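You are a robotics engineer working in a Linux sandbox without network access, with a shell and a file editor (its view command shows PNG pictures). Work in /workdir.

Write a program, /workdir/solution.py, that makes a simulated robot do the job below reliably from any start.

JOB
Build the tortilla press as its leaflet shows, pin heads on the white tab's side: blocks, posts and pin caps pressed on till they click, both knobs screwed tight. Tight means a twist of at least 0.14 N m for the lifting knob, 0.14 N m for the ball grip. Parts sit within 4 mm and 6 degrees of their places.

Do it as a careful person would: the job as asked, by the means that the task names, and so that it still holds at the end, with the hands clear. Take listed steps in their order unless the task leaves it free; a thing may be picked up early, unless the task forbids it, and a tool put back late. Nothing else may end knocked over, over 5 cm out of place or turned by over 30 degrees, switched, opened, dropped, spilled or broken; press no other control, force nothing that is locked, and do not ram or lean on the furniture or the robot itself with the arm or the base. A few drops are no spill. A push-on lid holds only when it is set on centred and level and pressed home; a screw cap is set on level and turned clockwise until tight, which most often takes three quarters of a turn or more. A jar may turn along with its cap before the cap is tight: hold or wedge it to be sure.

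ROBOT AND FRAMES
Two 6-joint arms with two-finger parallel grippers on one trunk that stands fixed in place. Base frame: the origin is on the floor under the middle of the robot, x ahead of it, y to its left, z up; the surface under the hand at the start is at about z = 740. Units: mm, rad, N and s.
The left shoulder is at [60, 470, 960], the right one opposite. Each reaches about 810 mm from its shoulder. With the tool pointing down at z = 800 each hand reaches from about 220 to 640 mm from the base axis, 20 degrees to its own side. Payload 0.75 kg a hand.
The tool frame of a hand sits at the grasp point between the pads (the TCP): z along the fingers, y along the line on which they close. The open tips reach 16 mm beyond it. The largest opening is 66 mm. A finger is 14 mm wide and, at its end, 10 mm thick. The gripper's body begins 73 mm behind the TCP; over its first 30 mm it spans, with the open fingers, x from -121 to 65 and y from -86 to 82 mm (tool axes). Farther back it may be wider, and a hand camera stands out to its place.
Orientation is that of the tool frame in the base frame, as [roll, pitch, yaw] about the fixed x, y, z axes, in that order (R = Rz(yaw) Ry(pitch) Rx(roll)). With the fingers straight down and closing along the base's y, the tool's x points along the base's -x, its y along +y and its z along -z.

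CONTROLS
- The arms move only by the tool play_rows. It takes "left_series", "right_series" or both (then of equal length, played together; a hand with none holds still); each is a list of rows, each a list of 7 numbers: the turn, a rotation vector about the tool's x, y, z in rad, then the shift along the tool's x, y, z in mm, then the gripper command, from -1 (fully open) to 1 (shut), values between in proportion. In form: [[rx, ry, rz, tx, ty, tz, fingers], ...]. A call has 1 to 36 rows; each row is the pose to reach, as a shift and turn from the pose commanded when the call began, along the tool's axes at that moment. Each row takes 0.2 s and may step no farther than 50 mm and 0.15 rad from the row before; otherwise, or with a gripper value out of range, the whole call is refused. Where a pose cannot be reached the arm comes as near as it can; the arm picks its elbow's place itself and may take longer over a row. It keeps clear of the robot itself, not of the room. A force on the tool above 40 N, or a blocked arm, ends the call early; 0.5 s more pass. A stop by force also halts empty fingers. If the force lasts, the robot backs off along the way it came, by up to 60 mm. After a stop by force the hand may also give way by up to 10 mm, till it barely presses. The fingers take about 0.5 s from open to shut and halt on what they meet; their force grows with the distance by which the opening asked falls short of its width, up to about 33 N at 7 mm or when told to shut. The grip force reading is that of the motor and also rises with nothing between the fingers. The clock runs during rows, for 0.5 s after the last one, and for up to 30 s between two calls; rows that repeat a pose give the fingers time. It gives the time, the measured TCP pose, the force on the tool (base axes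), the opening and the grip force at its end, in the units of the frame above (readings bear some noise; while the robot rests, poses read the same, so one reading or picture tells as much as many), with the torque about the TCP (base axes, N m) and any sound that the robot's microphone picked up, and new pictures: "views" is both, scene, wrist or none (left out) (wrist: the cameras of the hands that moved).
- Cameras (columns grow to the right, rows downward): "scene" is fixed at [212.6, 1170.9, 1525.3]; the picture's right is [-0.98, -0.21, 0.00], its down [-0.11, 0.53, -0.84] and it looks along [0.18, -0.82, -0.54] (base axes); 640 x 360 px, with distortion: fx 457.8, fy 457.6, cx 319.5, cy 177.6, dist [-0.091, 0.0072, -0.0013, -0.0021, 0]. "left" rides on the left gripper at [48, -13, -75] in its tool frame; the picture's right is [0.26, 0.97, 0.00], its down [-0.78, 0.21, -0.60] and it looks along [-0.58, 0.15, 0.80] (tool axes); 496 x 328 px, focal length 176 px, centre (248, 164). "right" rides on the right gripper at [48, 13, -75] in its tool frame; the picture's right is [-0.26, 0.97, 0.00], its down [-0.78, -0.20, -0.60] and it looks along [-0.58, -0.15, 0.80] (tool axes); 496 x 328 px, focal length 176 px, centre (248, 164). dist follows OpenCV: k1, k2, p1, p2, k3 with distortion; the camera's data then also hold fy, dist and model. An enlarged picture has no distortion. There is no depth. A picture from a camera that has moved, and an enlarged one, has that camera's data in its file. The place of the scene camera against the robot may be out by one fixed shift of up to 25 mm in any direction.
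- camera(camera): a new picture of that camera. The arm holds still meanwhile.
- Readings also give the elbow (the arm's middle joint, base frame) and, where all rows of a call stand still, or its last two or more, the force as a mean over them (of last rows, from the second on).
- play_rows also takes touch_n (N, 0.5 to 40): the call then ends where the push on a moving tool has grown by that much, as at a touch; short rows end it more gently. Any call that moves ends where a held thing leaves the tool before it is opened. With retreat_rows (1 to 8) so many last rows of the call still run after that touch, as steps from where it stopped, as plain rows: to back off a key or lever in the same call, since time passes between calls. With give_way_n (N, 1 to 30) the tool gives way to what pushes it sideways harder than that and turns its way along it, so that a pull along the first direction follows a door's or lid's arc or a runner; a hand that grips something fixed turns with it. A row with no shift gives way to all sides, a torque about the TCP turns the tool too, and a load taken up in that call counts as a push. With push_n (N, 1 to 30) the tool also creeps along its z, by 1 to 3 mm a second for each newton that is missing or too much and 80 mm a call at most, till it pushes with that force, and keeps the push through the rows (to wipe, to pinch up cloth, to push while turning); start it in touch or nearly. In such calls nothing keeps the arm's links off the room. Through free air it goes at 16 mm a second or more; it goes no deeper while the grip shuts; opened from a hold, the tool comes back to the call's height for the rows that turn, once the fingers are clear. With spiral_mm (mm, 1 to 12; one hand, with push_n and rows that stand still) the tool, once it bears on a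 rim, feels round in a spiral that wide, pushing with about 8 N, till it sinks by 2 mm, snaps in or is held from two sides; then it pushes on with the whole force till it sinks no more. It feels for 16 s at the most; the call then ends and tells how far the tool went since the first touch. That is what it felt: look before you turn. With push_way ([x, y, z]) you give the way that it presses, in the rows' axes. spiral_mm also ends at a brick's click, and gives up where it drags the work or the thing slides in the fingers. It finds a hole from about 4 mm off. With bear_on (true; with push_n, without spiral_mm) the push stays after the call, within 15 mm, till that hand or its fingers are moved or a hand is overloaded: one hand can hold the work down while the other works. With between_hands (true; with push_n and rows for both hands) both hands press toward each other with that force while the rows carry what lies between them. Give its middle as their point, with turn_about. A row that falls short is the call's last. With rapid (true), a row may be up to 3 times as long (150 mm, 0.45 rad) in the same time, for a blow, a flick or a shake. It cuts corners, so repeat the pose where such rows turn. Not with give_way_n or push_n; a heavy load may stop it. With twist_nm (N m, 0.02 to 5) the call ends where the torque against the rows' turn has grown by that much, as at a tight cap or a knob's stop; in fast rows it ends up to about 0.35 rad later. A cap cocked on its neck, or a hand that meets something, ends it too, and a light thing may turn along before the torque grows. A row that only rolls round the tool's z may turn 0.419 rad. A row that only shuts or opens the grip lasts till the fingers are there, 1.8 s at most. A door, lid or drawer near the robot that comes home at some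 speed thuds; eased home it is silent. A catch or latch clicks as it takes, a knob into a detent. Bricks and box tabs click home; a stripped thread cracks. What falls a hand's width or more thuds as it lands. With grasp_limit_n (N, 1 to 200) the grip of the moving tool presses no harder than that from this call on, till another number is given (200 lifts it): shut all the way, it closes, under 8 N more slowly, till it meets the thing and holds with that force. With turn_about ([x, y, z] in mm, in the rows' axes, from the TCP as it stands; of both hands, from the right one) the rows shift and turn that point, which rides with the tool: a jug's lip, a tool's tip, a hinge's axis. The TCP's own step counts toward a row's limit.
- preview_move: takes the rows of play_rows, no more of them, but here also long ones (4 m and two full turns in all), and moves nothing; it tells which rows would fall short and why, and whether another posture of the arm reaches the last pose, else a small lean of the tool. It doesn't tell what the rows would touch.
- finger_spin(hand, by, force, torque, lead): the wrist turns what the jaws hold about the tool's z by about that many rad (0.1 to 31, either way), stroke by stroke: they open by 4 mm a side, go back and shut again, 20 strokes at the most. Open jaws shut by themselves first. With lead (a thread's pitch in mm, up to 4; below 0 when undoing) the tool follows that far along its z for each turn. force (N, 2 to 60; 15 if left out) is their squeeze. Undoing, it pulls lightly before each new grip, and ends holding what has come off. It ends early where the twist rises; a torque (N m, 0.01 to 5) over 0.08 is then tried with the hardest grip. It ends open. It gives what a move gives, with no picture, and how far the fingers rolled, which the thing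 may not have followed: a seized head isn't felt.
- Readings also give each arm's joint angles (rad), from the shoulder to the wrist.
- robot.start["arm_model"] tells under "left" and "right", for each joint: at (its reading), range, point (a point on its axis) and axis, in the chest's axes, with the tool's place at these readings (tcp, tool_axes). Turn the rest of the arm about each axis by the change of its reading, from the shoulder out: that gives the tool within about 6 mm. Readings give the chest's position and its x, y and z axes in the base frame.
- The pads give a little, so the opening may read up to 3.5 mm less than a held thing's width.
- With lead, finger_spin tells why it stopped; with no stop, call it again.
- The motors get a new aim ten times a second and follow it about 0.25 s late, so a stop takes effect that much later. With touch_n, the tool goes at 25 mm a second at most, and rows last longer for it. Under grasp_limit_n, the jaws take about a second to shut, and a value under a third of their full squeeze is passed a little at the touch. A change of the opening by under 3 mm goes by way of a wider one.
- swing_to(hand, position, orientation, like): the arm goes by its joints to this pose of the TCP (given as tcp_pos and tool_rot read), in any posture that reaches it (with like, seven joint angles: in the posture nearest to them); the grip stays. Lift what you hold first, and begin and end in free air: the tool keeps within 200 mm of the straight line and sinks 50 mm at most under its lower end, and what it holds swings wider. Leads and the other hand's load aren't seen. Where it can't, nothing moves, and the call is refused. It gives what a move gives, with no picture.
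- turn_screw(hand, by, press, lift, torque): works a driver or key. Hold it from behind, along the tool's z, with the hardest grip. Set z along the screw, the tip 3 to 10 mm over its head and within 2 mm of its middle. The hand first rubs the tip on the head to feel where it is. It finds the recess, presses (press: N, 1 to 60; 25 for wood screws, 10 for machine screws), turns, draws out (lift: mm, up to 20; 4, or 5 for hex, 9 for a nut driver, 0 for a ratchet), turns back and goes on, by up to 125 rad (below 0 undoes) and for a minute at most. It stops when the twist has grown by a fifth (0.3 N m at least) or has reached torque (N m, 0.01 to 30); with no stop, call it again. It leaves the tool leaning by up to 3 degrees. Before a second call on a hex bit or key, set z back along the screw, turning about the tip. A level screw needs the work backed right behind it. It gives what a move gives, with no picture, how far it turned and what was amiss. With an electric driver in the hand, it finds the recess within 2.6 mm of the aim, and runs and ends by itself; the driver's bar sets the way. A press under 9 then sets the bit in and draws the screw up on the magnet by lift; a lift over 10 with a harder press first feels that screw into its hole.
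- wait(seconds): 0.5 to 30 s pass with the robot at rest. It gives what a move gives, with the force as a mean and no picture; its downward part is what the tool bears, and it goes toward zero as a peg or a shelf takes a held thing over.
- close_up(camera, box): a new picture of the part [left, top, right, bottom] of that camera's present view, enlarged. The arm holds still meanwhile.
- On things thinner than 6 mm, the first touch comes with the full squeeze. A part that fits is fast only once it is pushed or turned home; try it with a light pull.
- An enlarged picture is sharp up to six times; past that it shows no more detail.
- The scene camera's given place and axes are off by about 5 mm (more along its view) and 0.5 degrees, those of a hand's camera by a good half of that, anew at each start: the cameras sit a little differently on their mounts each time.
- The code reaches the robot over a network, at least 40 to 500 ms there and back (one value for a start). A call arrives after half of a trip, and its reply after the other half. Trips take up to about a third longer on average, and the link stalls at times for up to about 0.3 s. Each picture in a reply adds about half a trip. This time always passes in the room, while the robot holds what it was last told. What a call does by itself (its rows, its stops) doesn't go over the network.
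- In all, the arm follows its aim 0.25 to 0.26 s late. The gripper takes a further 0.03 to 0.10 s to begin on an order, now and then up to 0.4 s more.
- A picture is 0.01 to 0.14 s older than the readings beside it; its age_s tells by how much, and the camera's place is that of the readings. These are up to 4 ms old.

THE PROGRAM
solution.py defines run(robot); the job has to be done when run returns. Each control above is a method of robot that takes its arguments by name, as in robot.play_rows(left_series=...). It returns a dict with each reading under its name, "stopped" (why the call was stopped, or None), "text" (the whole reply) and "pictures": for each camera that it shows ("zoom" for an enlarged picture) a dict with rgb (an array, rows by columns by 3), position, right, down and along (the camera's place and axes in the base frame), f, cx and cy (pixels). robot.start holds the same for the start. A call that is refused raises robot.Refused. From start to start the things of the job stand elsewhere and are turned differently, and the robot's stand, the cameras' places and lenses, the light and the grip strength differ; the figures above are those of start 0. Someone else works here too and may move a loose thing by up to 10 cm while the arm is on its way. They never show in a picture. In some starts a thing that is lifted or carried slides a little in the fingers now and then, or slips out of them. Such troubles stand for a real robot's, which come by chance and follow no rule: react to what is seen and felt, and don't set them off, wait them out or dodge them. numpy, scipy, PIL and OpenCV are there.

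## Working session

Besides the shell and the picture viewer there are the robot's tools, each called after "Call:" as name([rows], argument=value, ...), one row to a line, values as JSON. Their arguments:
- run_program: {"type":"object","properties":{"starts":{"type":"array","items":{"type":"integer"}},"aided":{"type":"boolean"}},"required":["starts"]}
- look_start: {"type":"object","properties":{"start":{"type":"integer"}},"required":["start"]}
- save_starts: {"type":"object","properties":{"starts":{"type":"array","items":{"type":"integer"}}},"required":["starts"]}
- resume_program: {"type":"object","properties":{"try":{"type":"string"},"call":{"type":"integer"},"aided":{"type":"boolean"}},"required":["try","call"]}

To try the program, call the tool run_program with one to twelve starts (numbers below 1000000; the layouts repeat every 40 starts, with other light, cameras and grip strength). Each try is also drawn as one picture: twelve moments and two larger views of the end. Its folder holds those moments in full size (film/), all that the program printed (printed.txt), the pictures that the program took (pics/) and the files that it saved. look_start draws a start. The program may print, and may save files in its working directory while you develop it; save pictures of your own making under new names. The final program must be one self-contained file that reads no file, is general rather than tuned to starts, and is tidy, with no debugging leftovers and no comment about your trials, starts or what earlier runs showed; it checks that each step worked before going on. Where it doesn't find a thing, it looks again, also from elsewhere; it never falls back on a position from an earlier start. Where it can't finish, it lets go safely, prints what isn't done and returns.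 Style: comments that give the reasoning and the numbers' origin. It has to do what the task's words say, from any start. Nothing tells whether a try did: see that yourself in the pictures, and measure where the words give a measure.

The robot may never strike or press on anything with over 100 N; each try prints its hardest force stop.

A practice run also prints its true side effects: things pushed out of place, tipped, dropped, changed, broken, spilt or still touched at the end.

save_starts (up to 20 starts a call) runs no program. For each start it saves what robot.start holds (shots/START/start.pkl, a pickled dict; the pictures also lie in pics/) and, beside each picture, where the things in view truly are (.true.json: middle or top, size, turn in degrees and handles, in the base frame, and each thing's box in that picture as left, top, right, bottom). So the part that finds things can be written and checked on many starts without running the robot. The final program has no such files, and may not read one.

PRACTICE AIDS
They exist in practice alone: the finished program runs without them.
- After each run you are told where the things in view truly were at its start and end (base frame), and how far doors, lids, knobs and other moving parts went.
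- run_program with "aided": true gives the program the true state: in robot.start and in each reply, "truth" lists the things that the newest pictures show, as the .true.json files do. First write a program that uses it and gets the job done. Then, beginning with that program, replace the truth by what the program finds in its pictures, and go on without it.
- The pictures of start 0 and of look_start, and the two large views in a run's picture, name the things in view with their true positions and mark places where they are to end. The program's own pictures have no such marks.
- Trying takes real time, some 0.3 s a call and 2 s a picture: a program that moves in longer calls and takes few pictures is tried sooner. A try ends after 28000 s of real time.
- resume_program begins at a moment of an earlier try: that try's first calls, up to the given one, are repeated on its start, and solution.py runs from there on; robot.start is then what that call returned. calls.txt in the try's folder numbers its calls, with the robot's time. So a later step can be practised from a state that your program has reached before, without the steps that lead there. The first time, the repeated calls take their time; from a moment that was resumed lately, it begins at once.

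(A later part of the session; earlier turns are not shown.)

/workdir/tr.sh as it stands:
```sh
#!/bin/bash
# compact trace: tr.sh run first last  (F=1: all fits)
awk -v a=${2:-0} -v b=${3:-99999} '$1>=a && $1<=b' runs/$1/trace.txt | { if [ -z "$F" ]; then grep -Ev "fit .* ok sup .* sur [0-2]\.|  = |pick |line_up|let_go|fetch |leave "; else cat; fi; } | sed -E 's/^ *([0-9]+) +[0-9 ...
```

```bash
cd /workdir; grep '####' runs/032_start4/trace.txt | cut -c1-200; ./tr.sh 032_start4 0 9999 | awk '/#### step pin plate/{c++} c==1' | cut -c1-190 | head -70
```

```text
   0    0.0 #### step survey
  61   53.7 #### step upright 0
  87   97.4 #### step upright 1
 113  143.3 #### step upright 2
 154  214.9 #### step upright 3
 198  296.1 #### step disc
 223  341.5 #### step plate
 261  406.9 #### step pin plate
 370  600.2 #### step pin plate
 375  612.0 #### TROUBLE Trouble("something is in the hand's way") close_in:265 < reach:323 < push_home:316 < pin:267
 379  618.2 #### step pin plate
 385  633.6 #### TROUBLE Trouble("something is in the hand's way") close_in:265 < reach:323 < push_home:316 < pin:267
 389  639.9 #### step pin plate
 395  654.0 #### TROUBLE Trouble("something is in the hand's way") close_in:265 < reach:323 < push_home:316 < pin:267
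 399  660.4 #### step pin plate
 404  672.2 #### TROUBLE Trouble("something is in the hand's way") close_in:265 < reach:323 < push_home:316 < pin:267
 408  677.6 #### step pin plate
 413  689.6 #### TROUBLE Trouble("something is in the hand's way") close_in:265 < reach:323 < push_home:316 < pin:267
 417  695.0 #### step pin plate
 422  706.8 #### TROUBLE Trouble("something is in the hand's way") close_in:265 < reach:323 < push_home:316 < pin:267
 426  712.2 #### step pin plate
 441  745.3 #### step knob knob plate
 586 1027.6 #### step pin plate
 601 1058.3 #### step lever
 631 1109.7 #### step pin lever
 707 1235.8 #### step pin plate
 723 1261.0 #### step cap
 780 1397.6 #### TROUBLE Trouble('the base is not where it was') see_work:216 < review:108 < slide_press:382 < cap:394
 788 1402.5 #### step pin lever
 821 1456.9 #### step pin plate
 875 1554.3 #### step cap
 892 1590.3 #### TROUBLE Trouble('the rest is not where it was') see_work:216 < come_down:77 < straddle:90 < grasp:95 < pick:110 < fetch:161 < cap:397
 908 1612.1 #### step cap
 959 1711.0 #### TROUBLE Trouble('the arm was stopped: stopped in row 2 (left hand): the arm was blocked (hand on something outside); the commanded pose is now the measured one') play:369 < cap:412
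1046 1842.0 #### step cap
1099 1946.6 #### TROUBLE Trouble('the arm was stopped: stopped in row 3 (left hand): the arm was blocked (arm near the other arm); the commanded pose is now the measured one') play:369 < cap:412
1185 2077.2 #### step cap
1220 2146.9 #### TROUBLE Trouble('the arm was stopped: stopped in row 3 (left hand): the arm was blocked (arm near the other arm); the commanded pose is now the measured one') play:369 < cap:412
1306 2284.6 #### step cap
1338 2346.7 #### TROUBLE Trouble('the arm was stopped: stopped in row 3 (left hand): the arm was blocked (arm near the other arm); the commanded pose is now the measured one') play:369 < cap:412
1428 2490.9 #### step cap
1460 2562.3 #### TROUBLE Trouble('the arm was stopped: stopped in row 3 (left hand): the arm was blocked (arm near the other arm); the commanded pose is now the measured one') play:369 < cap:412
1547 2702.3 #### step cap
1586 2796.8 #### step cap
1635 2893.2 #### TROUBLE Trouble('the arm was stopped: stopped in row 6 (right hand): the arm was blocked (hand on something outside); the commanded pose is now the measured one') play:369 < cap:412
261 #### step pin plate
261 straighten plate 5 1.60
261 thread long pin19 0.48
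261 plan long pin19 11.5 right width 17 0.3/12 > 0.3/9 [383.1 -80.4 748.5] False cpu 0.5
261 grasp long pin19 Hold
261 travel left [330 440 1010]
262 travel right [458.2 -51.6 824.2]
266 close_in right [458.6 -52 788.2] None 0.9/0.2/0.3 [0.4 -0.8 -0.2] F [0.7 1.7 3.3]
268 close_in right [458.6 -52 788.2] None 0.1/-0.4/0.3 [0 0.1 0.4] F [1.6 0.9 3.1]
269 glide right [458.6 -52 769.2] left [0.4 -0.1 0.1] F [1.2 1 2.7] 
270 truth short pin [487,-86,758] 84.0 90 [748,768]
270 truth cap [490,-120,757] 84.0 89 [749,765]
270 truth rest [492,-103,748] -96.0 0 [740,757]
270 fingers right 0 gap 15.8
271 truth cap [486,-154,757] 83.0 89 [749,765]
271 glide right [458 -52.2 798.2] left [-0.7 -0.2 -0.4] F [2.5 2.7 -5.6] 
272 set_down right [383.1 -80.4 748.5]
272 travel right [392.7 -83.7 784.6]
275 close_in right [392.8 -83.8 767.8] None 0.1/-0.3/0.1 [-0.1 -0 0.3] F [0.5 1.1 2]
276 glide right [392.8 -83.8 758.8] left [0.2 0.3 -0.9] F [0.2 0.3 4.5] 
277 truth long pin [345,-66,746] -108.0 93 [734,759]
277 fingers right 27.8 gap 27.8
278 glide right [392.6 -84.1 813.6] left [0.2 0.3 0.9] F [1 1.4 -6.1] 
279 plan long pin19 9.6 left width 17 0.8/37 > 4.4/34 [493.8 36.7 773.4] cpu 0.3
279 grasp long pin19 Hold
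279 travel right [330 -440 1010]
280 travel left [384.1 -81.5 814]
283 close_in left [384.4 -82 781.3] None 1.7/-3.7/0.4 [1.7 -0.1 3.7] F [-4.2 10.7 4.2]
285 close_in left [384.7 -82.3 780.5] None 0.1/-1.9/0.2 [-0 -0.1 1.9] F [-4.3 10.6 3.2]
286 glide left [384.7 -82.3 757.5] left [0.1 1.1 -2.8] F [-3.8 8.7 5.5] 
287 truth long pin [345,-67,747] -109.0 93 [734,759]
287 fingers left 0 gap 15.6
288 glide left [384.1 -84.1 790] left [1.3 0.5 0.6] F [5.3 -14.7 -6.8] 
289 travel left [572.1 41.7 812.3]
293 close_in left [571.9 41.8 786.9] None 0.5/0.6/0.5 [-0.6 -0.5 0.1] F [11.4 -13.1 -6.4]
295 enter Fitting 8 (2 2)
296 close_in left [566.6 41.6 787.4] None 0.4/0.1/0.1 [-0.1 -0.2 -0.3] F [14 -16 -6.6]
297 truth block [463,39,775] -86.0 0 [762,788]
297 glide left [555.6 40.9 787.4] left [-5.6 -4 -3.3] F [15.8 -16.6 -5.6] miss [1.6 -2.9 -83.9] turn [-0.3 -1.2 1]
298 truth plate [428,114,783] 93.0 0 [764,802]
298 truth block [403,35,775] -86.0 0 [762,788]
298 glide left [554.6 40.9 787.4] left [-5.8 -4.5 -3.7] F [6.6 -4.7 -6.5] miss [1.6 -3 -83.2] turn [-0.4 -1.5 1.2]
300 glide left [567.7 41.4 787.4] left [2.7 2.8 -1.7] F [-10.6 12 1.6] miss [-3.1 -1.3 -88.3] turn [-0.3 -0.2 0.5]
306 close_in left [565.5 41.3 788.3] None 1.0/-0.8/0.3 1.1/-0.4/0.3 0.9/0.7/0.2 0.2/-0.3/0.2 [0.3 0 0.2] F [10.7 -11.7 -5.4]
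307 truth base [427,129,756] 93.0 0 [740,772]
307 truth block [403,36,775] -86.0 0 [762,788]
307 glide left [554.5 40.7 788.4] left [-6.6 -5.3 -4.4] F [11.3 -9.4 -5.6] miss [3 -3.7 -85] turn [-0.5 -1.1 0.7]
308 glide left [553.5 40.7 788.4] left [-7.5 -5.7 -5.1] F [8.7 -8.1 -4.4] miss [3 -4.1 -85] turn [-0.7 -1.4 0.9]
310 glide left [567.1 41.4 788.3] left [1.8 2.5 -1.8] F [-10.5 12.2 2] miss [-2.5 -1.8 -89.1] turn [0 0 0.6]
313 close_in left [565.2 41.5 789.9] None 0.6/-0.1/0.2 [0.1 -0.4 0.5] F [10.7 -12.6 -6.1]
314 glide left [554.3 40.9 790] left [-6.9 -5.1 -3.3] F [16.4 -15.8 -5.4] miss [3 -2.8 -85.3] turn [-0.3 -1.1 0.4]
315 glide left [553.3 40.9 790] left [-7.3 -5.4 -4.5] F [15.7 -15.6 -6] miss [3.1 -3.5 -84.8] turn [-0.7 -1.1 0.7]
317 glide left [567.4 41.9 789.9] left [1.6 3.1 -1.2] F [-6.2 7.6 1.7] miss [-3.3 -1.1 -89.2] turn [-0 -0.1 0.3]
320 close_in left [566.2 41.8 790.3] None 0.5/-0.1/0.3 [0.1 -0.3 0.4] F [14 -17.1 -5.4]
321 truth plate [427,114,783] 93.0 0 [764,802]
321 glide left [555.2 41.2 790.4] left [-6.4 -4.1 -2.4] F [15.2 -15.2 -6.4] miss [2.3 -1.3 -84.7] turn [-0.4 -0.9 0.3]
322 glide left [554.2 41.2 790.4] left [-3.3 -0.8 -3.7] F [11.9 -13.1 -4.8] miss [-0.1 -2.7 -80.5] turn [-0.3 -0.4 0.2]
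324 glide left [545.9 41.3 792.1] left [-1.2 0.1 -1.6] F [11.5 -15 -5.2] miss [-0.8 -2.4 -69.8] turn [-0.2 -0.3 0.3]
326 truth block [462,39,776] -87.0 1 [763,790]
326 > play_rows {} heard: pop
326 glide left [536 40.8 791.9] left [-1.9 0.7 -2.4] F [6.8 -7.9 -4.9] miss [-0.5 -2.9 -60.3] turn [-0.3 -0 0.2]
327 fit base ok sup 0.83 sur 3.4 det 0.81 n 195 d [0.2 -0.2 2.2] [-0.2 -0.1 0]
328 truth long pin [495,42,772] -85.0 88 [760,785]
328 truth block [462,39,776] -87.0 0 [763,789]
328 fingers left 21.6 gap 21.6
329 glide left [537.1 39.9 843.9] left [0.5 0.6 0.5] F [1.9 -3 -5.6] 
329 press_again 
329 review 
329 overlook [431.21 127.21 787.57] 240 (left right)
329 travel left [424.9 139.4 946.9]
```

```bash
cd /workdir; ./tr.sh 032_start4 330 445 | cut -c1-190 | grep -v "review \|overlook\|withdraw\|search\|recover\|travel" | head -90
```

```text
332 reviewed plate hole [-0.1 0.8] tail [-0.1 0.1] TRUE hole [0.7 0.8] tail [0.7 0.8] base [432 126.6] 93.0
333 reach Hold base8 [-0 -0 -1]
336 close_in left [446.5 219.5 854.1] None 1.1/-0.9/0.4 [1 0.5 0.9] F [1.2 -0.8 3]
338 close_in left [446.4 219.3 853.1] None 0.4/-0.0/0.1 [-0.4 0.2 0] F [1.7 -0.9 2.9]
339 glide left [446.4 219.3 841.1] left [-0.1 0.4 -1.5] F [0.1 -0.1 5.7] 
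340 glide left [446.3 219.3 838.6] left [-0.3 0.4 -3.9] F [-1.7 1 11.9] 
341 glide left [446.3 219.3 836.1] left [-0.4 0.4 -6.4] F [-1.4 -0.3 16.5] 
342 glide left [446.3 219.3 834.1] left [-0.5 0.5 -8.3] F [-2.4 1.3 19] 
343 glide left [446.9 218.8 892.4] left [0.2 -0.7 -0] F [0.3 -1.5 -4.9] 
346 reviewed plate hole [-0.1 0.8] tail [-0.1 0.3] TRUE hole [0.7 -0.2] tail [0.7 -0.2] base [432.1 126] 93.1
347 reach Hold base8 [-0 -0 -1]
350 close_in left [409 216.8 854.3] None 0.9/-0.0/0.2 [-0.1 0.9 0] F [0.3 -0.6 3.6]
352 close_in left [408.9 216.6 853.2] None 0.5/0.2/0.4 [0.5 -0.1 -0.2] F [1 -0.7 3.2]
353 glide left [408.8 216.6 841.2] left [-0.1 -0 -1.9] F [0.6 0.3 8.8] 
354 glide left [408.8 216.6 838.7] left [-0.2 -0 -4.3] F [-0.2 0.2 13.5] 
355 glide left [408.8 216.6 836.2] left [-0.4 0.1 -6.8] F [-2.2 2 17.7] 
356 glide left [408.8 216.6 834.2] left [-0.5 0.1 -8.9] F [-4.7 2.6 22.1] 
357 glide left [409.3 216.4 893.1] left [-0.7 0.7 0.7] F [0.4 -1 -4.6] 
360 reviewed plate hole [-0 0.5] tail [-0 0.3] TRUE hole [-0.3 -0.2] tail [-0.3 -0.2] base [432.3 125.9] 93.0
360 reach Hold base8 [-0 -0 -1]
363 close_in left [464.7 35.1 816.5] None 0.2/0.9/0.1 [0.1 0.1 -0.9] F [-0.8 1.9 1.7]
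365 close_in left [464.6 35 815.5] None 0.5/0.4/0.2 [-0.4 0.4 -0.4] F [1.3 -1.1 3]
366 truth long pin [495,41,771] -86.0 87 [758,785]
366 truth block [463,39,776] -87.0 2 [762,789]
366 > play_rows {} heard: snap
366 glide left [464.6 34.9 803.5] left [-0.1 0.6 -2.9] F [1.4 -2.8 5.1] 
367 truth long pin [496,41,770] -85.0 85 [755,785]
367 glide left [464.7 34.4 856.4] left [0.7 1.1 0.9] F [3 -2.5 -4.7] 
370 reviewed plate hole [0.1 -0.3] tail [0.1 0.2] TRUE hole [-0.3 -1.5] tail [-0.3 1.2] base [432.3 125.5] 93.0
370 #### step pin plate
370 push_home long pin19
370 reach Hold base8 [0 1 0]
373 > play_rows {} left hand out of reach,approached as far as the arm can: row 1 (row 1: joint 2 at its end (1 is at the shoulder); short by 10.0 mm and 0.017 rad)
375 !! Trouble("something is in the hand's way") 
375 !! Trouble("something is in the hand's way") 
375 #### TROUBLE Trouble("something is in the hand's way") close_in:265 < reach:323 < push_home:316 < pin:267
376 glide left [560.3 55 861.4] left [3 -2.2 -18.8] F [13 -9.1 -2.7] 
379 reviewed plate hole [0 0.1] tail [0 0.2] TRUE hole [-0.3 -1.5] tail [-0.3 1.2] base [432.7 125.3] 92.9
379 #### step pin plate
379 push_home long pin19
379 reach Hold base8 [0 1 0]
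385 !! Trouble("something is in the hand's way") 
385 !! Trouble("something is in the hand's way") 
385 #### TROUBLE Trouble("something is in the hand's way") close_in:265 < reach:323 < push_home:316 < pin:267
386 glide left [559.7 52.6 857.3] left [3.5 -1.2 -11.4] F [7.9 -5.1 -4.5] 
389 reviewed plate hole [0.1 -0.3] tail [0.1 0.2] TRUE hole [-0.3 -1.5] tail [-0.3 1.2] base [432.7 125.3] 92.9
389 #### step pin plate
389 push_home long pin19
389 reach Hold base8 [0 1 0]
394 > play_rows {} left hand out of reach,approached as far as the arm can: row 2 (row 2: joint 2 at its end (1 is at the shoulder); short by 11.0 mm and 0.017 rad)
395 !! Trouble("something is in the hand's way") 
395 !! Trouble("something is in the hand's way") 
395 #### TROUBLE Trouble("something is in the hand's way") close_in:265 < reach:323 < push_home:316 < pin:267
396 glide left [558.6 60.3 844.3] left [1.6 -9.9 4.5] F [12.3 -9.2 -4.1] 
399 reviewed plate hole [0.1 0.2] tail [0.1 0.4] TRUE hole [-0.3 -1.5] tail [-0.3 1.2] base [432.6 125.1] 92.9
399 #### step pin plate
399 push_home long pin19
399 reach Hold base8 [0 1 0]
404 !! Trouble("something is in the hand's way") 
404 !! Trouble("something is in the hand's way") 
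404 #### TROUBLE Trouble("something is in the hand's way") close_in:265 < reach:323 < push_home:316 < pin:267
405 glide left [544.1 64.8 836.6] left [2.1 -7.8 3.3] F [17.2 -14.1 -3.1] 
408 reviewed plate hole [0 0.1] tail [0 0.2] TRUE hole [-0.3 -1.5] tail [-0.3 1.2] base [432.7 125.2] 92.9
408 #### step pin plate
408 push_home long pin19
408 reach Hold base8 [0 1 0]
413 !! Trouble("something is in the hand's way") 
413 !! Trouble("something is in the hand's way") 
413 #### TROUBLE Trouble("something is in the hand's way") close_in:265 < reach:323 < push_home:316 < pin:267
414 glide left [544.1 64.8 836.3] left [1.6 -4.6 4] F [12.4 -10.2 -4.2] 
417 reviewed plate hole [0 0] tail [0 0.2] TRUE hole [-0.3 -1.5] tail [-0.3 1.2] base [433 125.1] 92.9
417 #### step pin plate
417 push_home long pin19
417 reach Hold base8 [0 1 0]
422 !! Trouble("something is in the hand's way") 
422 !! Trouble("something is in the hand's way") 
422 #### TROUBLE Trouble("something is in the hand's way") close_in:265 < reach:323 < push_home:316 < pin:267
423 glide left [545.7 64 838.5] left [2.6 -3.7 4.7] F [10.5 -8.7 -3.7] 
426 reviewed plate hole [0.1 0.1] tail [0.1 0.3] TRUE hole [-0.3 -1.5] tail [-0.3 1.2] base [433 124.9] 92.9
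426 #### step pin plate
426 push_home long pin19
426 reach Hold base8 [0 1 0]
428 fit base FAIL sup 0.00 sur 0.0 det 0.00 n 0 d [0 0 0] [0 0 0]
430 close_in left [565.8 39.6 785.5] None 5.5/-0.4/1.0 1.5/0.2/0.2 [-0.2 -1 1.1] F [4.4 -3.1 -4.6]
431 fit base FAIL sup 0.00 sur 0.0 det 0.00 n 0 d [0 0 0] [0 0 0]
432 close_in left [564.8 39.6 785.5] None 0.7/-0.3/0.3 [0.2 0.7 -0.2] F [14.7 -14.7 -4.4]
433 truth plate [427,113,783] 93.0 0 [764,803]
433 truth long pin [494,42,769] -83.0 83 [753,786]
433 glide left [491.7 35.9 786] left [-7.2 -2.6 -4.3] F [9.9 -12.5 -3.2] 
434 truth plate [428,113,784] 93.0 0 [764,803]
```

```bash
cd /workdir; ./tr.sh 032_start4 700 965 | cut -c1-210 | grep -v "review \|overlook\|withdraw\|search\|recover\|travel\|close_in\| plan " | head -150
```

```text
700 glide left [492.7 223.3 883.6] left [0.2 -1.3 -0.9] F [1.5 -1.1 -6.1] 
707 reviewed plate hole [1 0.4] tail [1 0.3] TRUE hole [0.7 0.8] tail [0.7 0.8] lever hole [0 0.9] tail [0 0.9] TRUE hole [0.4 0.5] tail [0.4 0.5] base [433.4 125] 93.0
707 #### step pin plate
707 push_home long pin19
707 reach Hold base8 [0 1 0]
712 truth long pin [505,40,766] -85.0 80 [748,785]
713 truth block [462,39,775] -87.0 0 [762,788]
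713 glide left [496.2 38.8 785.8] left [-3.8 -2.9 -1.9] F [13.2 -10.9 -2.8] 
714 glide left [509.6 39.5 785.7] left [1.4 3.1 -3.1] F [-14.2 10.9 1] 
715 glide left [508.2 36.4 828.8] left [0.5 0.5 -1.4] F [6.2 -4.5 -3.8] 
716 glide left [507.7 35.9 850.2] left [0 0.2 -1.3] F [6.2 -4.5 -4.2] 
718 fit long pin ok sup 0.57 sur 3.1 det 0.57 n 71 d [0.2 -0 11.8] [-0.7 0.2 0]
723 fit short pin ok sup 0.80 sur 3.1 det 0.57 n 43 d [2.1 2.5 -1.1] [-0.3 -1.5 0.1]
723 reviewed plate hole [0.8 0.4] tail [0.8 0.2] TRUE hole [0.7 0.8] tail [0.7 0.8] lever hole [0 0.9] tail [0 1] TRUE hole [0.4 0.5] tail [0.4 0.5] base [433.5 125.3] 93.0
723 #### step cap
723 straighten plate 3.50
723 straighten lever 4.50
723 slide_press (Capping Capping Crowning)
723 slide base8 (Capping Capping Crowning)
723 move_aside ball17 (([433.47 125.26 741.71] 185) ([413.47 125.26 741.71] 185) ([393.47 125.26 741.71] 185) ([373.47 125.26 741.71] 185))
723 grasp ball17 Hold
730 glide right [364 -198.7 772.2] left [0.3 -0.4 0.2] F [0 1.2 3.3] 
731 truth ball [360,-193,760] 117.0 0 [740,779]
731 fingers right 0 gap 28.5
732 glide right [363.3 -198.3 801.2] left [-0.6 -0.7 -0.3] F [0.1 -0.8 -5.4] 
733 set_down right [373 -194 740]
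737 glide right [372.9 -194 769.4] left [-0.7 0 -1.9] F [-5 -2.9 8.9] 
738 truth ball [370,-189,759] 115.0 0 [740,779]
738 fingers right 40.5 gap 40.5
739 glide right [373.4 -194.7 823.8] left [-0.9 -0.2 0] F [0 -0.2 -5.5] 
740 move_aside cap21 (([433.47 125.26 741.71] 185) ([413.47 125.26 741.71] 185) ([393.47 125.26 741.71] 185) ([373.47 125.26 741.71] 185))
740 grasp cap21 Hold
747 truth cap [486,-154,757] 84.0 88 [749,765]
747 glide right [492.3 -125.6 771.2] left [1.4 1.7 0.6] F [-3.9 -3.9 5.9] 
748 truth cap [490,-123,757] 84.0 88 [749,765]
748 truth cap [486,-156,757] 85.0 89 [749,766]
748 truth rest [492,-106,748] -96.0 0 [740,757]
748 fingers right 0 gap 15.2
749 glide right [491.2 -126.7 800.8] left [1.4 0.9 2.7] F [4.2 4.7 -5.4] 
750 set_down right [595.7 -126.1 748]
755 glide right [596.9 -122.1 761.1] left [-0 1.9 -0.3] F [-2.2 -2 5.2] 
756 truth cap [596,-115,748] 162.0 90 [738,758]
756 fingers right 26.3 gap 26.4
757 glide right [596.3 -124.2 814.5] left [1.2 1.8 3] F [10.3 4.9 -5.7] 
758 SLIDE to [373.5 5.3] 83.0 via [373.5 125.3] [('left',array([128.,-59.,23]),array([-0.21,0.12,-0.97]),np.float64(0.1)),('right',array([-129.,-58.,23]),array([0.47,-0 ,-0.88]),np.float64(0.8))]
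758 reach Hold base8 [-1 -0 -0] alone=True
764 reach Hold base8 [1 0 0] alone=False
770 both [('left',array([-6.2,9.5,3.2]),array([486.2,254.1,765.3])),('right',array([-13.1,-19.5,2.3]),array([498.6,-1.4,766.1]))]
771 truth base [376,52,756] 79.0 0 [740,772]
771 truth disc [394,50,770] 79.0 0 [759,781]
771 truth plate [375,39,783] 79.0 0 [764,802]
771 truth lever [379,42,818] 82.0 0 [802,834]
771 truth long pin [433,-51,766] -97.0 80 [747,785]
771 truth short pin [401,142,811] -101.0 90 [801,822]
771 truth block [388,-44,775] -101.0 0 [762,788]
771 truth block [329,-33,775] -101.0 0 [762,788]
771 truth post [375,146,795] -101.0 0 [762,827]
771 truth post [412,139,795] -101.0 0 [762,827]
771 truth cap [498,-185,757] 98.0 87 [749,766]
771 truth knob [437,84,792] 77.0 0 [782,802]
771 truth rest [491,-134,748] -81.0 0 [740,757]
771 both [('left',array([-4.4,13.9,1.1]),array([457.7,160.6,766.7])),('right',array([7.4,4.1,-5.6]),array([412 ,-90.2,768.7]))]
772 truth base [370,29,756] 75.0 0 [740,772]
772 truth disc [387,26,770] 75.0 0 [759,781]
772 truth plate [368,16,783] 74.0 0 [764,802]
772 truth lever [373,19,818] 78.0 0 [802,834]
772 truth long pin [424,-70,765] -89.0 79 [746,785]
772 truth short pin [403,117,811] -105.0 90 [801,822]
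772 truth block [375,-67,775] -105.0 0 [762,788]
772 truth block [317,-52,775] -105.0 0 [762,788]
772 truth post [376,123,795] -105.0 0 [762,827]
772 truth post [413,113,795] -105.0 0 [762,827]
772 truth cap [500,-188,757] 100.0 87 [749,765]
772 truth knob [433,56,792] 72.0 0 [782,802]
772 truth rest [491,-137,748] -80.0 0 [740,757]
772 both [('left',array([-5.8,15.7,0.6]),array([459 ,132.1,767])),('right',array([6.7,2.9,-6.2]),array([412.2,-119.6,767.6]))]
773 both [('left',array([11.7,-6.7,-4.1]),array([462 ,144.8,766.2])),('right',array([7.2,4.4,-5.4]),array([410 ,-130.6,764.6]))]
774 glide left [462 144.8 856.2] left [-1.4 -1.1 0.3] F [0.7 -0.8 -4.7] 
775 glide right [410 -131 855] left [-2 -0.1 1.2] F [-1.6 0.5 -5.7] 
778 fit base FAIL sup 0.39 sur 2.2 det 0.39 n 389 d [4.5 -0.8 1.1] [0.3 0.1 -2.1]
779 fit base FAIL sup 0.40 sur 2.2 det 0.41 n 369 d [4.8 -0.5 1.4] [0.4 0.2 -2.2]
780 fit base FAIL sup 0.42 sur 2.1 det 0.42 n 331 d [5.1 -0.8 1.5] [0.3 0.3 -2.2]
780 !! Trouble('the base is not where it was') 
780 !! Trouble('the base is not where it was') 
780 #### TROUBLE Trouble('the base is not where it was') see_work:216 < review:108 < slide_press:382 < cap:394
780 look_again base8
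788 reviewed plate hole [2.7 -0.7] tail [2.7 -2.9] TRUE hole [2.6 -0.1] tail [2.6 -2.8] lever hole [1.1 0.1] tail [1.4 -11.5] TRUE hole [1.4 -0.1] tail [1.7 -10.7] base [375.5 24.3] 74.6
788 #### step pin lever
788 push_home short pin20
788 reach Hold base8 [0 1 0]
794 truth lever [372,19,818] 78.0 0 [802,834]
794 truth short pin [394,118,812] -103.0 90 [801,822]
794 truth post [412,113,795] -103.0 1 [762,828]
794 > play_rows {} heard: pop
794 glide left [445.7 101.8 822.6] left [-1.1 -0.7 -1] F [12.2 -9.3 -3] 
795 truth short pin [396,118,811] -103.0 90 [801,822]
795 glide left [458.7 98.2 822.6] left [-1.1 -0.8 -2.1] F [-7.8 8.9 0.1] 
796 glide left [459.9 99 864.7] left [-0.9 -1 -0.4] F [1.2 -1.4 -4.7] 
797 glide left [460.8 100 885] left [-1.3 -0.7 -1.6] F [5.2 -3.9 -4.1] 
804 fit long pin ok sup 0.49 sur 3.1 det 0.55 n 78 d [-1.2 -1.4 -4.9] [0.1 -0.9 -0]
804 reviewed plate hole [3.3 -1.3] tail [3.3 -2.8] TRUE hole [2.6 -0.1] tail [2.6 -2.8] lever hole [1.4 0.2] tail [1.7 -10.1] TRUE hole [1.1 0.8] tail [1.4 -9.8] base [375.1 24.1] 74.6
804 press_again 
809 reviewed plate hole [3.2 -1.2] tail [3.2 -2.7] TRUE hole [2.6 -0.1] tail [2.6 -2.8] lever hole [1.2 0.1] tail [1.5 -10.1] TRUE hole [1.1 0.8] tail [1.4 -9.8] base [375 23.9] 74.6
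809 reach Hold base8 [-0 -0 -1]
815 truth short pin [395,118,811] -103.0 90 [801,822]
815 > play_rows {} heard: snap
815 glide left [418.4 108.5 841.4] left [0.9 -0.2 -2.1] F [-4 2 7.4] 
816 glide left [417.5 108.8 893.5] left [-0.8 -0.4 -1.3] F [4.8 -4.6 -2.8] 
821 reviewed plate hole [2.6 -0.7] tail [2.6 -2.7] TRUE hole [2.6 -0.1] tail [2.6 -2.8] lever hole [0.8 0.4] tail [1.1 -10] TRUE hole [1.1 0.8] tail [1.4 -9.8] base [374.9 24.3] 74.6
821 #### step pin plate
821 push_home long pin19
821 reach Hold base8 [0 1 0]
825 truth long pin [423,-69,766] -89.0 79 [747,784]
827 truth long pin [422,-68,766] -89.0 80 [749,783]
829 truth long pin [423,-68,766] -89.0 80 [749,783]
830 glide right [406.8 -79.7 785.9] left [-4.6 2.5 -4.2] F [11.6 8.1 -1.5] 
831 truth long pin [427,-67,765] -86.0 81 [747,783]
831 glide right [419.8 -83.3 785.8] left [4.4 -5.6 -3.3] F [-8 -7.2 4.8] 
832 truth long pin [427,-67,765] -85.0 79 [745,784]
832 glide right [415.4 -77.8 829.1] left [2.2 -2.5 -0.7] F [0.9 1.5 -4.8] 
833 glide right [413.2 -75.2 849.8] left [2.3 -2 0] F [0.8 1.3 -5.4] 
835 fit long pin FAIL sup 0.24 sur 0.1 det 0.81 n 60 d [-0 -0.1 -0.1] [-0 0 -0]
835 reach Hold base8 [0 1 0]
838 truth long pin [429,-66,765] -84.0 81 [747,783]
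839 truth long pin [430,-66,765] -86.0 81 [748,781]
842 truth long pin [430,-67,765] -86.0 81 [749,781]
844 truth long pin [430,-66,765] -85.0 82 [749,780]
845 truth long pin [430,-67,765] -87.0 82 [748,781]
846 truth long pin [431,-66,765] -85.0 83 [750,780]
847 truth long pin [431,-66,765] -84.0 82 [749,780]
848 truth long pin [431,-66,765] -84.0 83 [749,780]
849 truth long pin [433,-60,763] -150.0 72 [738,788]
849 glide right [406.8 -79.9 785.8] left [6.9 -2.5 2.5] F [4.4 5.4 -1.1] 
850 glide right [419.8 -83.5 785.7] left [6.1 0.1 6.9] F [-7.6 -7.3 1.2] 
851 glide right [413.6 -83.7 818.8] left [2 1.9 7.7] F [3.1 3.7 -5.1] 
852 glide right [411.6 -85.6 831.1] left [2.4 2.4 8.1] F [0.7 0.1 -6.2] 
854 fit long pin FAIL sup 0.20 sur 0.6 det 0.36 n 49 d [0.3 0.1 1] [0 -0 -0]
854 reach Hold base8 [0 1 0]
864 glide right [406.6 -80 785.8] left [0.7 -0.3 -0] F [10.1 9.3 -3.7] 
865 glide right [419.6 -83.6 785.7] left [-0.1 -1.2 -0.7] F [-8.5 -8.2 0.6] 
866 glide right [419.7 -82.4 826.4] left [-1.5 -0.1 -1.6] F [1.4 0.2 -5.2] 
867 glide right [421.2 -82.3 847.9] left [-1.1 0.1 -1.2] F [0.7 0.9 -4.5] 
875 reviewed plate hole [2.8 -0.8] tail [2.8 -2.8] TRUE hole [2.6 -0.1] tail [2.6 -2.8] lever hole [0.8 0.4] tail [1 -10.1] TRUE hole [1.1 0.8] tail [1.4 -9.8] base [374.8 24.2] 74.6
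875 #### step cap
875 straighten plate 3.50
875 straighten lever 4.50
875 centre lever12 Hold -0.00
882 glide right [352.6 -57.3 823.2] left [-0.3 -0.2 -0.5] F [0.1 0.8 2.6] 
883 truth lever [367,20,818] 74.0 0 [802,834]
883 fingers right 0 gap 19.8
```

```bash
cd /workdir; ./tr.sh 032_start4 905 962 | cut -c1-230 | grep -v "review \|overlook\|withdraw\|search\|recover\| plan \|truth" | tail -32;  ./tr.sh 032_start4 1080 1100 | cut -c1-230 | grep -v "review \|overlook\|withdraw\|search\|recover\| plan \|truth" | tail -22; ./tr.sh 032_start4 1625 1640 | cut -c1-230 | grep -v "review \|overlook\|withdraw\|search\|recover\| plan \|truth" | tail -12; cat src/b_parts.py | sed -n 60,174p
```

```text
931 close_in right [594.3 -176.8 780.3] None 0.4/-1.2/0.3 [0.4 0.1 1.2] F [2 0.8 3.5]
932 glide right [594.3 -176.8 761.3] left [1.2 1 1.5] F [-2 -0.9 2.8] 
933 fingers right 0 gap 14.7
934 glide right [593.5 -178.2 789.6] left [1.5 2.5 2.2] F [4.3 2.3 -5] 
935 travel right [279.4 -48.2 812.7]
939 close_in right [279.1 -48 787.8] None 0.4/0.5/0.4 [0.4 -0.5 -0.3] F [-2.7 -6.1 3.2]
941 reach Hold base8 [0 1 0] alone=False
941 travel left [420.3 -79.4 817.2]
944 close_in left [420.2 -79.3 787.2] None 1.7/-0.8/0.5 [1 0.5 -1.5] F [14.1 -16.4 -5.7]
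946 close_in left [419.2 -79 787.3] None 1.1/-0.9/0.2 [1.1 0.4 0.9] F [8.6 -10.3 -4.8]
947 glide left [408.1 -75.9 787.3] left [0.4 1.5 -1.7] F [13.8 -16.7 -4.2] 
947 enter Fitting 5 (1.60 1.60)
949 close_in right [284.2 -49.2 787.6] None 1.0/0.8/0.3 0.4/-0.1/0.3 [-0.2 -0.3 0.2] F [-2.5 -5.7 2.5]
950 glide right [291.9 -51.4 787.5] left [-0.3 -0.2 0.3] F [-2.6 -5.1 2.1] miss [0.2 0.3 3.8] turn [-0 0.2 -0.1]
953 both [('right',array([-5.35,-4.34,2.43]),array([298 ,-53.5,787.7])),('left',array([-4.4 ,5.11,1.03]),array([395.6,-83.7,790.8]))] miss [-0.4 -0.3 -2.3] turn [-0.3 0.4 0.1]
954 > play_rows {} heard: pop
954 both [('right',array([-7.62,-0.72,2.04]),array([299.4,-53.3,787.6])),('left',array([9.95,-10.06,1.37]),array([393.4,-83.7,789]))] miss [0.1 -0.1 -3.6] turn [-0.4 0.3 0.2]
955 > play_rows {} heard: pop
955 both [('right',array([-10.6 ,0.86,2.87]),array([299.5,-53 ,788.1])),('left',array([15.73,-14.76,0.22]),array([392.6,-82.7,789.5]))] miss [0.5 -0.5 -3.6] turn [-0.4 0.6 -0.1]
956 both [('right',array([-13.95,-1.3 ,1.42]),array([299.4,-52.9,788.1])),('left',array([18.33,-15.58,-0.44]),array([392.1,-82.1,789.6]))] miss [0.7 -0.6 -3.5] turn [-0.5 0 0.1]
957 > play_rows {} stops so far: 1 | stopped in row 2 (left hand): the arm was blocked (hand on something outside); the commanded pose is now the measured one
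958 > play_rows {} stops so far: 1
958 glide left [422.4 -79.9 787.2] left [-1.1 -2.9 0.7] F [-7.6 8.6 2] 
959 > play_rows {} stops so far: 1
959 glide left [419 -70.4 836.6] left [-2.3 -1.7 0.4] F [12.2 -15 -3.6] 
959 #### TROUBLE Trouble('the arm was stopped: stopped in row 2 (left hand): the arm was blocked (hand on something outside); the commanded pose is now the measured one') play:369 < cap:412
960 > play_rows {} stops so far: 1
960 glide left [416.9 -62.1 896.1] left [-1.5 -0.6 -0.2] F [2.6 -3.2 -4.6] 
961 > play_rows {} stops so far: 1
961 glide right [277.8 -46.9 788.1] left [-2.9 -1.4 -0.5] F [-0.8 -3 0.8] miss [2.8 -0.4 16.5] turn [-0.7 0.1 -0]
962 > play_rows {} stops so far: 1
962 glide right [280.6 -45.5 813.5] left [-2.4 -0.8 -2.5] F [1.6 0.7 -5.2] 
1088 > play_rows {} stops so far: 1
1088 glide left [292.9 -49.2 786.2] left [0.7 0.4 -0.4] F [-3.5 10.9 2] miss [-0.5 -0.3 4.6] turn [0.1 -0.1 -0.2]
1091 > play_rows {} stops so far: 1
1091 both [('left',array([-7.12,13.62,2.34]),array([298.9,-49.3,787.2])),('right',array([-5.76,-4.78,2.6]),array([402.9,-80.7,790.7]))] miss [1.7 -1.2 -2.1] turn [-0 -0.1 -0.2]
1092 > play_rows {} heard: pop | stops so far: 1
1092 both [('left',array([-9.29,11.21,2.65]),array([300.2,-50.7,787.9])),('right',array([2.99,-1.51,2.27]),array([402.2,-80.3,790.7]))] miss [0.7 -1.8 -3.7] turn [-0.1 0.1 0.1]
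1093 > play_rows {} heard: pop | stops so far: 1
1093 both [('left',array([-12.44,10.9 ,2.36]),array([300.4,-51.2,787.7])),('right',array([15.96,3.29,2.44]),array([400.6,-80.3,790.3]))] miss [0.4 -1.8 -4.1] turn [-0.3 -0.3 0.2]
1094 > play_rows {} stops so far: 1
1094 both [('left',array([-14.1 ,7.87,2]),array([300.2,-51.4,787.5])),('right',array([21.41,3.31,2.88]),array([399.8,-80.4,790]))] miss [0.1 -1.5 -3.9] turn [-0.2 -0.1 0.2]
1095 > play_rows {} stops so far: 1
1095 both [('left',array([-15.87,5.18,1.81]),array([300.1,-51.7,787.4])),('right',array([19.32,0.46,2.98]),array([399.4,-80.9,790.2]))] miss [-0.3 -1.4 -3.9] turn [-0.2 -0.3 0.4]
1096 > play_rows {} stops so far: 1
1096 both [('left',array([-19.22,7.25,1.67]),array([300 ,-52.1,787.2])),('right',array([28.38,4.01,2.63]),array([398.6,-81.1,790.3]))] miss [-0.6 -1.2 -3.9] turn [-0.3 -0.5 0.4]
1097 > play_rows {} stops so far: 2 | stopped in row 3 (left hand): the arm was blocked (arm near the other arm); the commanded pose is now the measured one
1098 > play_rows {} stops so far: 2
1098 glide right [425.4 -89.7 786.6] left [3.9 -1.1 1.1] F [-9.9 -4.9 2.8] 
1099 > play_rows {} stops so far: 2
1099 glide right [421.5 -88.6 835.5] left [0.3 0.2 0.9] F [4.7 2.6 -4.6] 
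1099 #### TROUBLE Trouble('the arm was stopped: stopped in row 3 (left hand): the arm was blocked (arm near the other arm); the commanded pose is now the measured one') play:369 < cap:412
1100 > play_rows {} stops so far: 2
1100 glide left [278 -45.9 788.8] left [-1.8 0.9 1.8] F [3.5 -11.9 -4.5] miss [-0.9 -0.8 17] turn [-0.1 -0.5 0.3]
1635 > play_rows {} stops so far: 6
1635 glide right [406.6 -82.5 838] left [-0.2 -0.2 0.3] F [1.3 0.6 -5.5] 
1635 #### TROUBLE Trouble('the arm was stopped: stopped in row 6 (right hand): the arm was blocked (hand on something outside); the commanded pose is now the measured one') play:369 < cap:412
1636 > play_rows {} stops so far: 6
1636 glide left [318.2 33.3 793.6] left [-1.2 -0.1 0.4] F [4.8 -7.8 -5] miss [5.5 -6.2 18.4] turn [-1 -0.9 0.1]
1637 > play_rows {} stops so far: 6
1637 glide left [319.4 33.3 818.1] left [2.5 -3.6 4] F [0.7 -1.4 -5.8] 
1637 set_down left [373 123.5 749.1]
1637 travel right [330 -440 1010]
1638 > play_rows {} stops so far: 6
1638 travel left [372.9 138.2 785]
1639 > play_rows {} stops so far: 6
                    creases=False)
              for end, row in ((-1, HINGE_ROW), (1, POST_ROW)) for side in (1, -1) for along in (12, -12)]
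    return Shape([box((-115, 115), (-75, 75), (0, DECK), 1, "dark")] + dowels)


def upright_shape(height, hole):
    return Shape([box((-20, 20), (-8, 8), (0, height), 1.2, "oak")], cross_hole(0, hole, 8))


def disc_shape():
    return Shape([lathe([(64, 0), (64, 4)], colour="white", sides=48), box((-11, 11), (-95, -62), (0, 3.6), 0, "white"),
                  box((-11, 11), (-96.5, -81.3), (0, 22), 1.5, "white")])


def plate_shape():
    tongue = slab(arc(-AXLE_X, 10, 8.2, 90, 270) + [(-67, 1.8), (-67, 18.2)], 21, 0, "dark")
    return Shape([box((-68.8, 68.8), (-70, 70), (0, 17.8), 2.2, "dark"), box((-39.6, 39.6), (-14.85, 14.85), (17, 37.6), 0.8, "oak"),
                  tongue, stud(PLATE_STUD)], cross_hole(-AXLE_X, 10, 21))


def lever_shape():
    bar = slab(arc(LEVER_HOLE, 10, 9.9, -90, 90) + [(-112.2, 0.1), (-112.2, 19.9)], 9.9, 0, "oak")
    return Shape([bar, stud(LEVER_STUD)], cross_hole(LEVER_HOLE, 10, 10))


def pin_shape(length):
    """Bright steel mirrors what is round it, so it has no colour to go by."""
    return Shape([lathe([(8, -HEAD), (8.5, 0.5 - HEAD), (8.5, -0.5), (8, 0)], creases=False),
                  lathe([(4, -1), (4, length - 2), (2.7, length)], sides=16, creases=False)],
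                 [(ring(8.2, 24) - HEAD * Z, -Z), (ring(8.2, 24), Z)])


def cap_shape():
    return Shape([lathe([(7, 0), (8, 1), (8, 14), (7, 15)], colour="red")],
                 [(ring(4.6, 16), -Z), (ring(7, 24), -Z), (ring(7, 24) + 15 * Z, Z)])


def knob_shape():
    return Shape([lathe([(12.35, 0), (12.35, 18.7), (11.15, 20)], colour="black")], [(ring(11.2, 24) + 20 * Z, Z)])


def ball_shape():
    ball = [(15 * np.sin(a), 24.5 - 15 * np.cos(a)) for a in np.linspace(0.4, np.pi - 0.01, 12)]
    return Shape([lathe(ball, colour="green", creases=False), lathe([(9, 0), (9, 14)], colour="green")])


def rest_shape():
    bars = [box((-68, 0), (y - 3.75, y + 3.75), (5, 17), 0.5, "wood") for y in (-25.8, 12.3)]
    return Shape([box((-68, 68), (-55, 55), (0, 6), 1, "wood"), box((2, 68), (-7.5, 8), (5, 12.5), 0.5, "wood")] + bars)


def finger_pieces(gap):
    """The fingers' outline, fitted to pictures from the hands' own cameras. Each row is a cross
    section: z, x from and to, inner and outer face beyond the opening."""
    blade = [(16, -2, 8, 0, 2), (-20, -14.7, 15, 3.5, 19), (-60, -29, 23, 7.5, 38)]
    root = [(-22, -15, 17, 5, 18), (-50, -30, 30, 9, 32), (-73, -32, 32, 9, 45)]
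    return [Piece([(x, side * (gap / 2 + y), z) for z, *spans in sections for x in spans[:2] for y in spans[2:]],
                  colour="black", creases=False) for sections in (blade, root) for side in (1, -1)]


@functools.lru_cache(None)
def fingers(gap):
    return Shape(finger_pieces(gap), margin=0.8, true_from=-8)


# Behind the fingers: the rail, the hand's camera, the box on the hand's back, and the wrist.
HAND_BODY = [box((-35, 35), (-86, 86), (-108, -73)), box((35, 68), (-28, 28), (-105, -68)),
             box((-121, -35), (-26, 26), (-152, -92)), box((-38, 38), (-38, 38), (-235, -108))]


@functools.lru_cache(None)
def hand(gap):
    pads = [box((-7, 7), sorted([side * gap / 2, side * (gap / 2 + 10)]), (-8, 16)) for side in (1, -1)]
    return Shape(finger_pieces(gap) + pads + HAND_BODY, margin=3)


@functools.lru_cache(None)
def palm(gap):
    """All but the fingertips, with the space between the fingers: what stands there gets caught."""
    web = [(x, side * (gap / 2 + y), z) for z, half, y in ((-26, 17, 22), (-73, 32, 45))
           for x in (half, -half) for side in (1, -1)]
    return Shape([Piece(web)] + HAND_BODY)


SHAPES = {"base": base_shape(), "block": upright_shape(26, HINGE_HOLE), "post": upright_shape(65, POST_HOLE),
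          "disc": disc_shape(), "plate": plate_shape(), "lever": lever_shape(), "cap": cap_shape(),
          "knob": knob_shape(), "ball": ball_shape(), "rest": rest_shape(),
          **{kind: pin_shape(length) for kind, length in PIN_LENGTH.items()}}
# In N, from the parts' sizes; the soft arm sinks by 2.5 mm for each.
WEIGHTS = {"plate": 3.0, "disc": 0.6, "lever": 0.6, "long pin": 0.5, "short pin": 0.4, "post": 0.3}
ROUND = ("knob", "ball", "cap", *PIN_LENGTH)


def lays_of(kind):
    """The ways in which a part can lie on the table, with its middle over the origin. The first is
    the usual one. A pin rests on its head and its tip, a fallen ball on its neck's rim."""
    tips = {"block": [0 * X, 90 * X, 90 * Y, 180 * X], "post": [0 * X, 90 * X, 90 * Y, 180 * X],
            "knob": [0 * X, 90 * X, 180 * X], "ball": [0 * X, 75.5 * X], "cap": [-90 * X, 0 * X, 180 * X],
            "long pin": [-93 * X], "short pin": [-94 * X]}.get(kind, [0 * X])
    shape, lays = SHAPES[kind], []
    for R in map(rot, np.array(tips) * DEG):
        lowest = min((piece.corners @ R[2]).min() - piece.radius for piece in shape.pieces)
        lays.append(frame(R, (*-(R @ shape.middle)[:2], TABLE + FEET * (kind == "base") - lowest)))
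    return lays


LAYS = {kind: lays_of(kind) for kind in SHAPES}


def likenesses(kind, pose):
    """The poses in which a part looks the same. A round one that lies has the first with its x level."""
    if kind in ROUND and abs(pose[2, 2]) < 0.9:
        pose = pose @ turn(np.arctan2(pose[2, 0], -pose[2, 1]) * Z)
    count = 24 if kind in ROUND else 2 if kind in ("block", "post") else 1
    return pose @ np.array([turn(2 * np.pi * k / count * Z) for k in range(count)])
```

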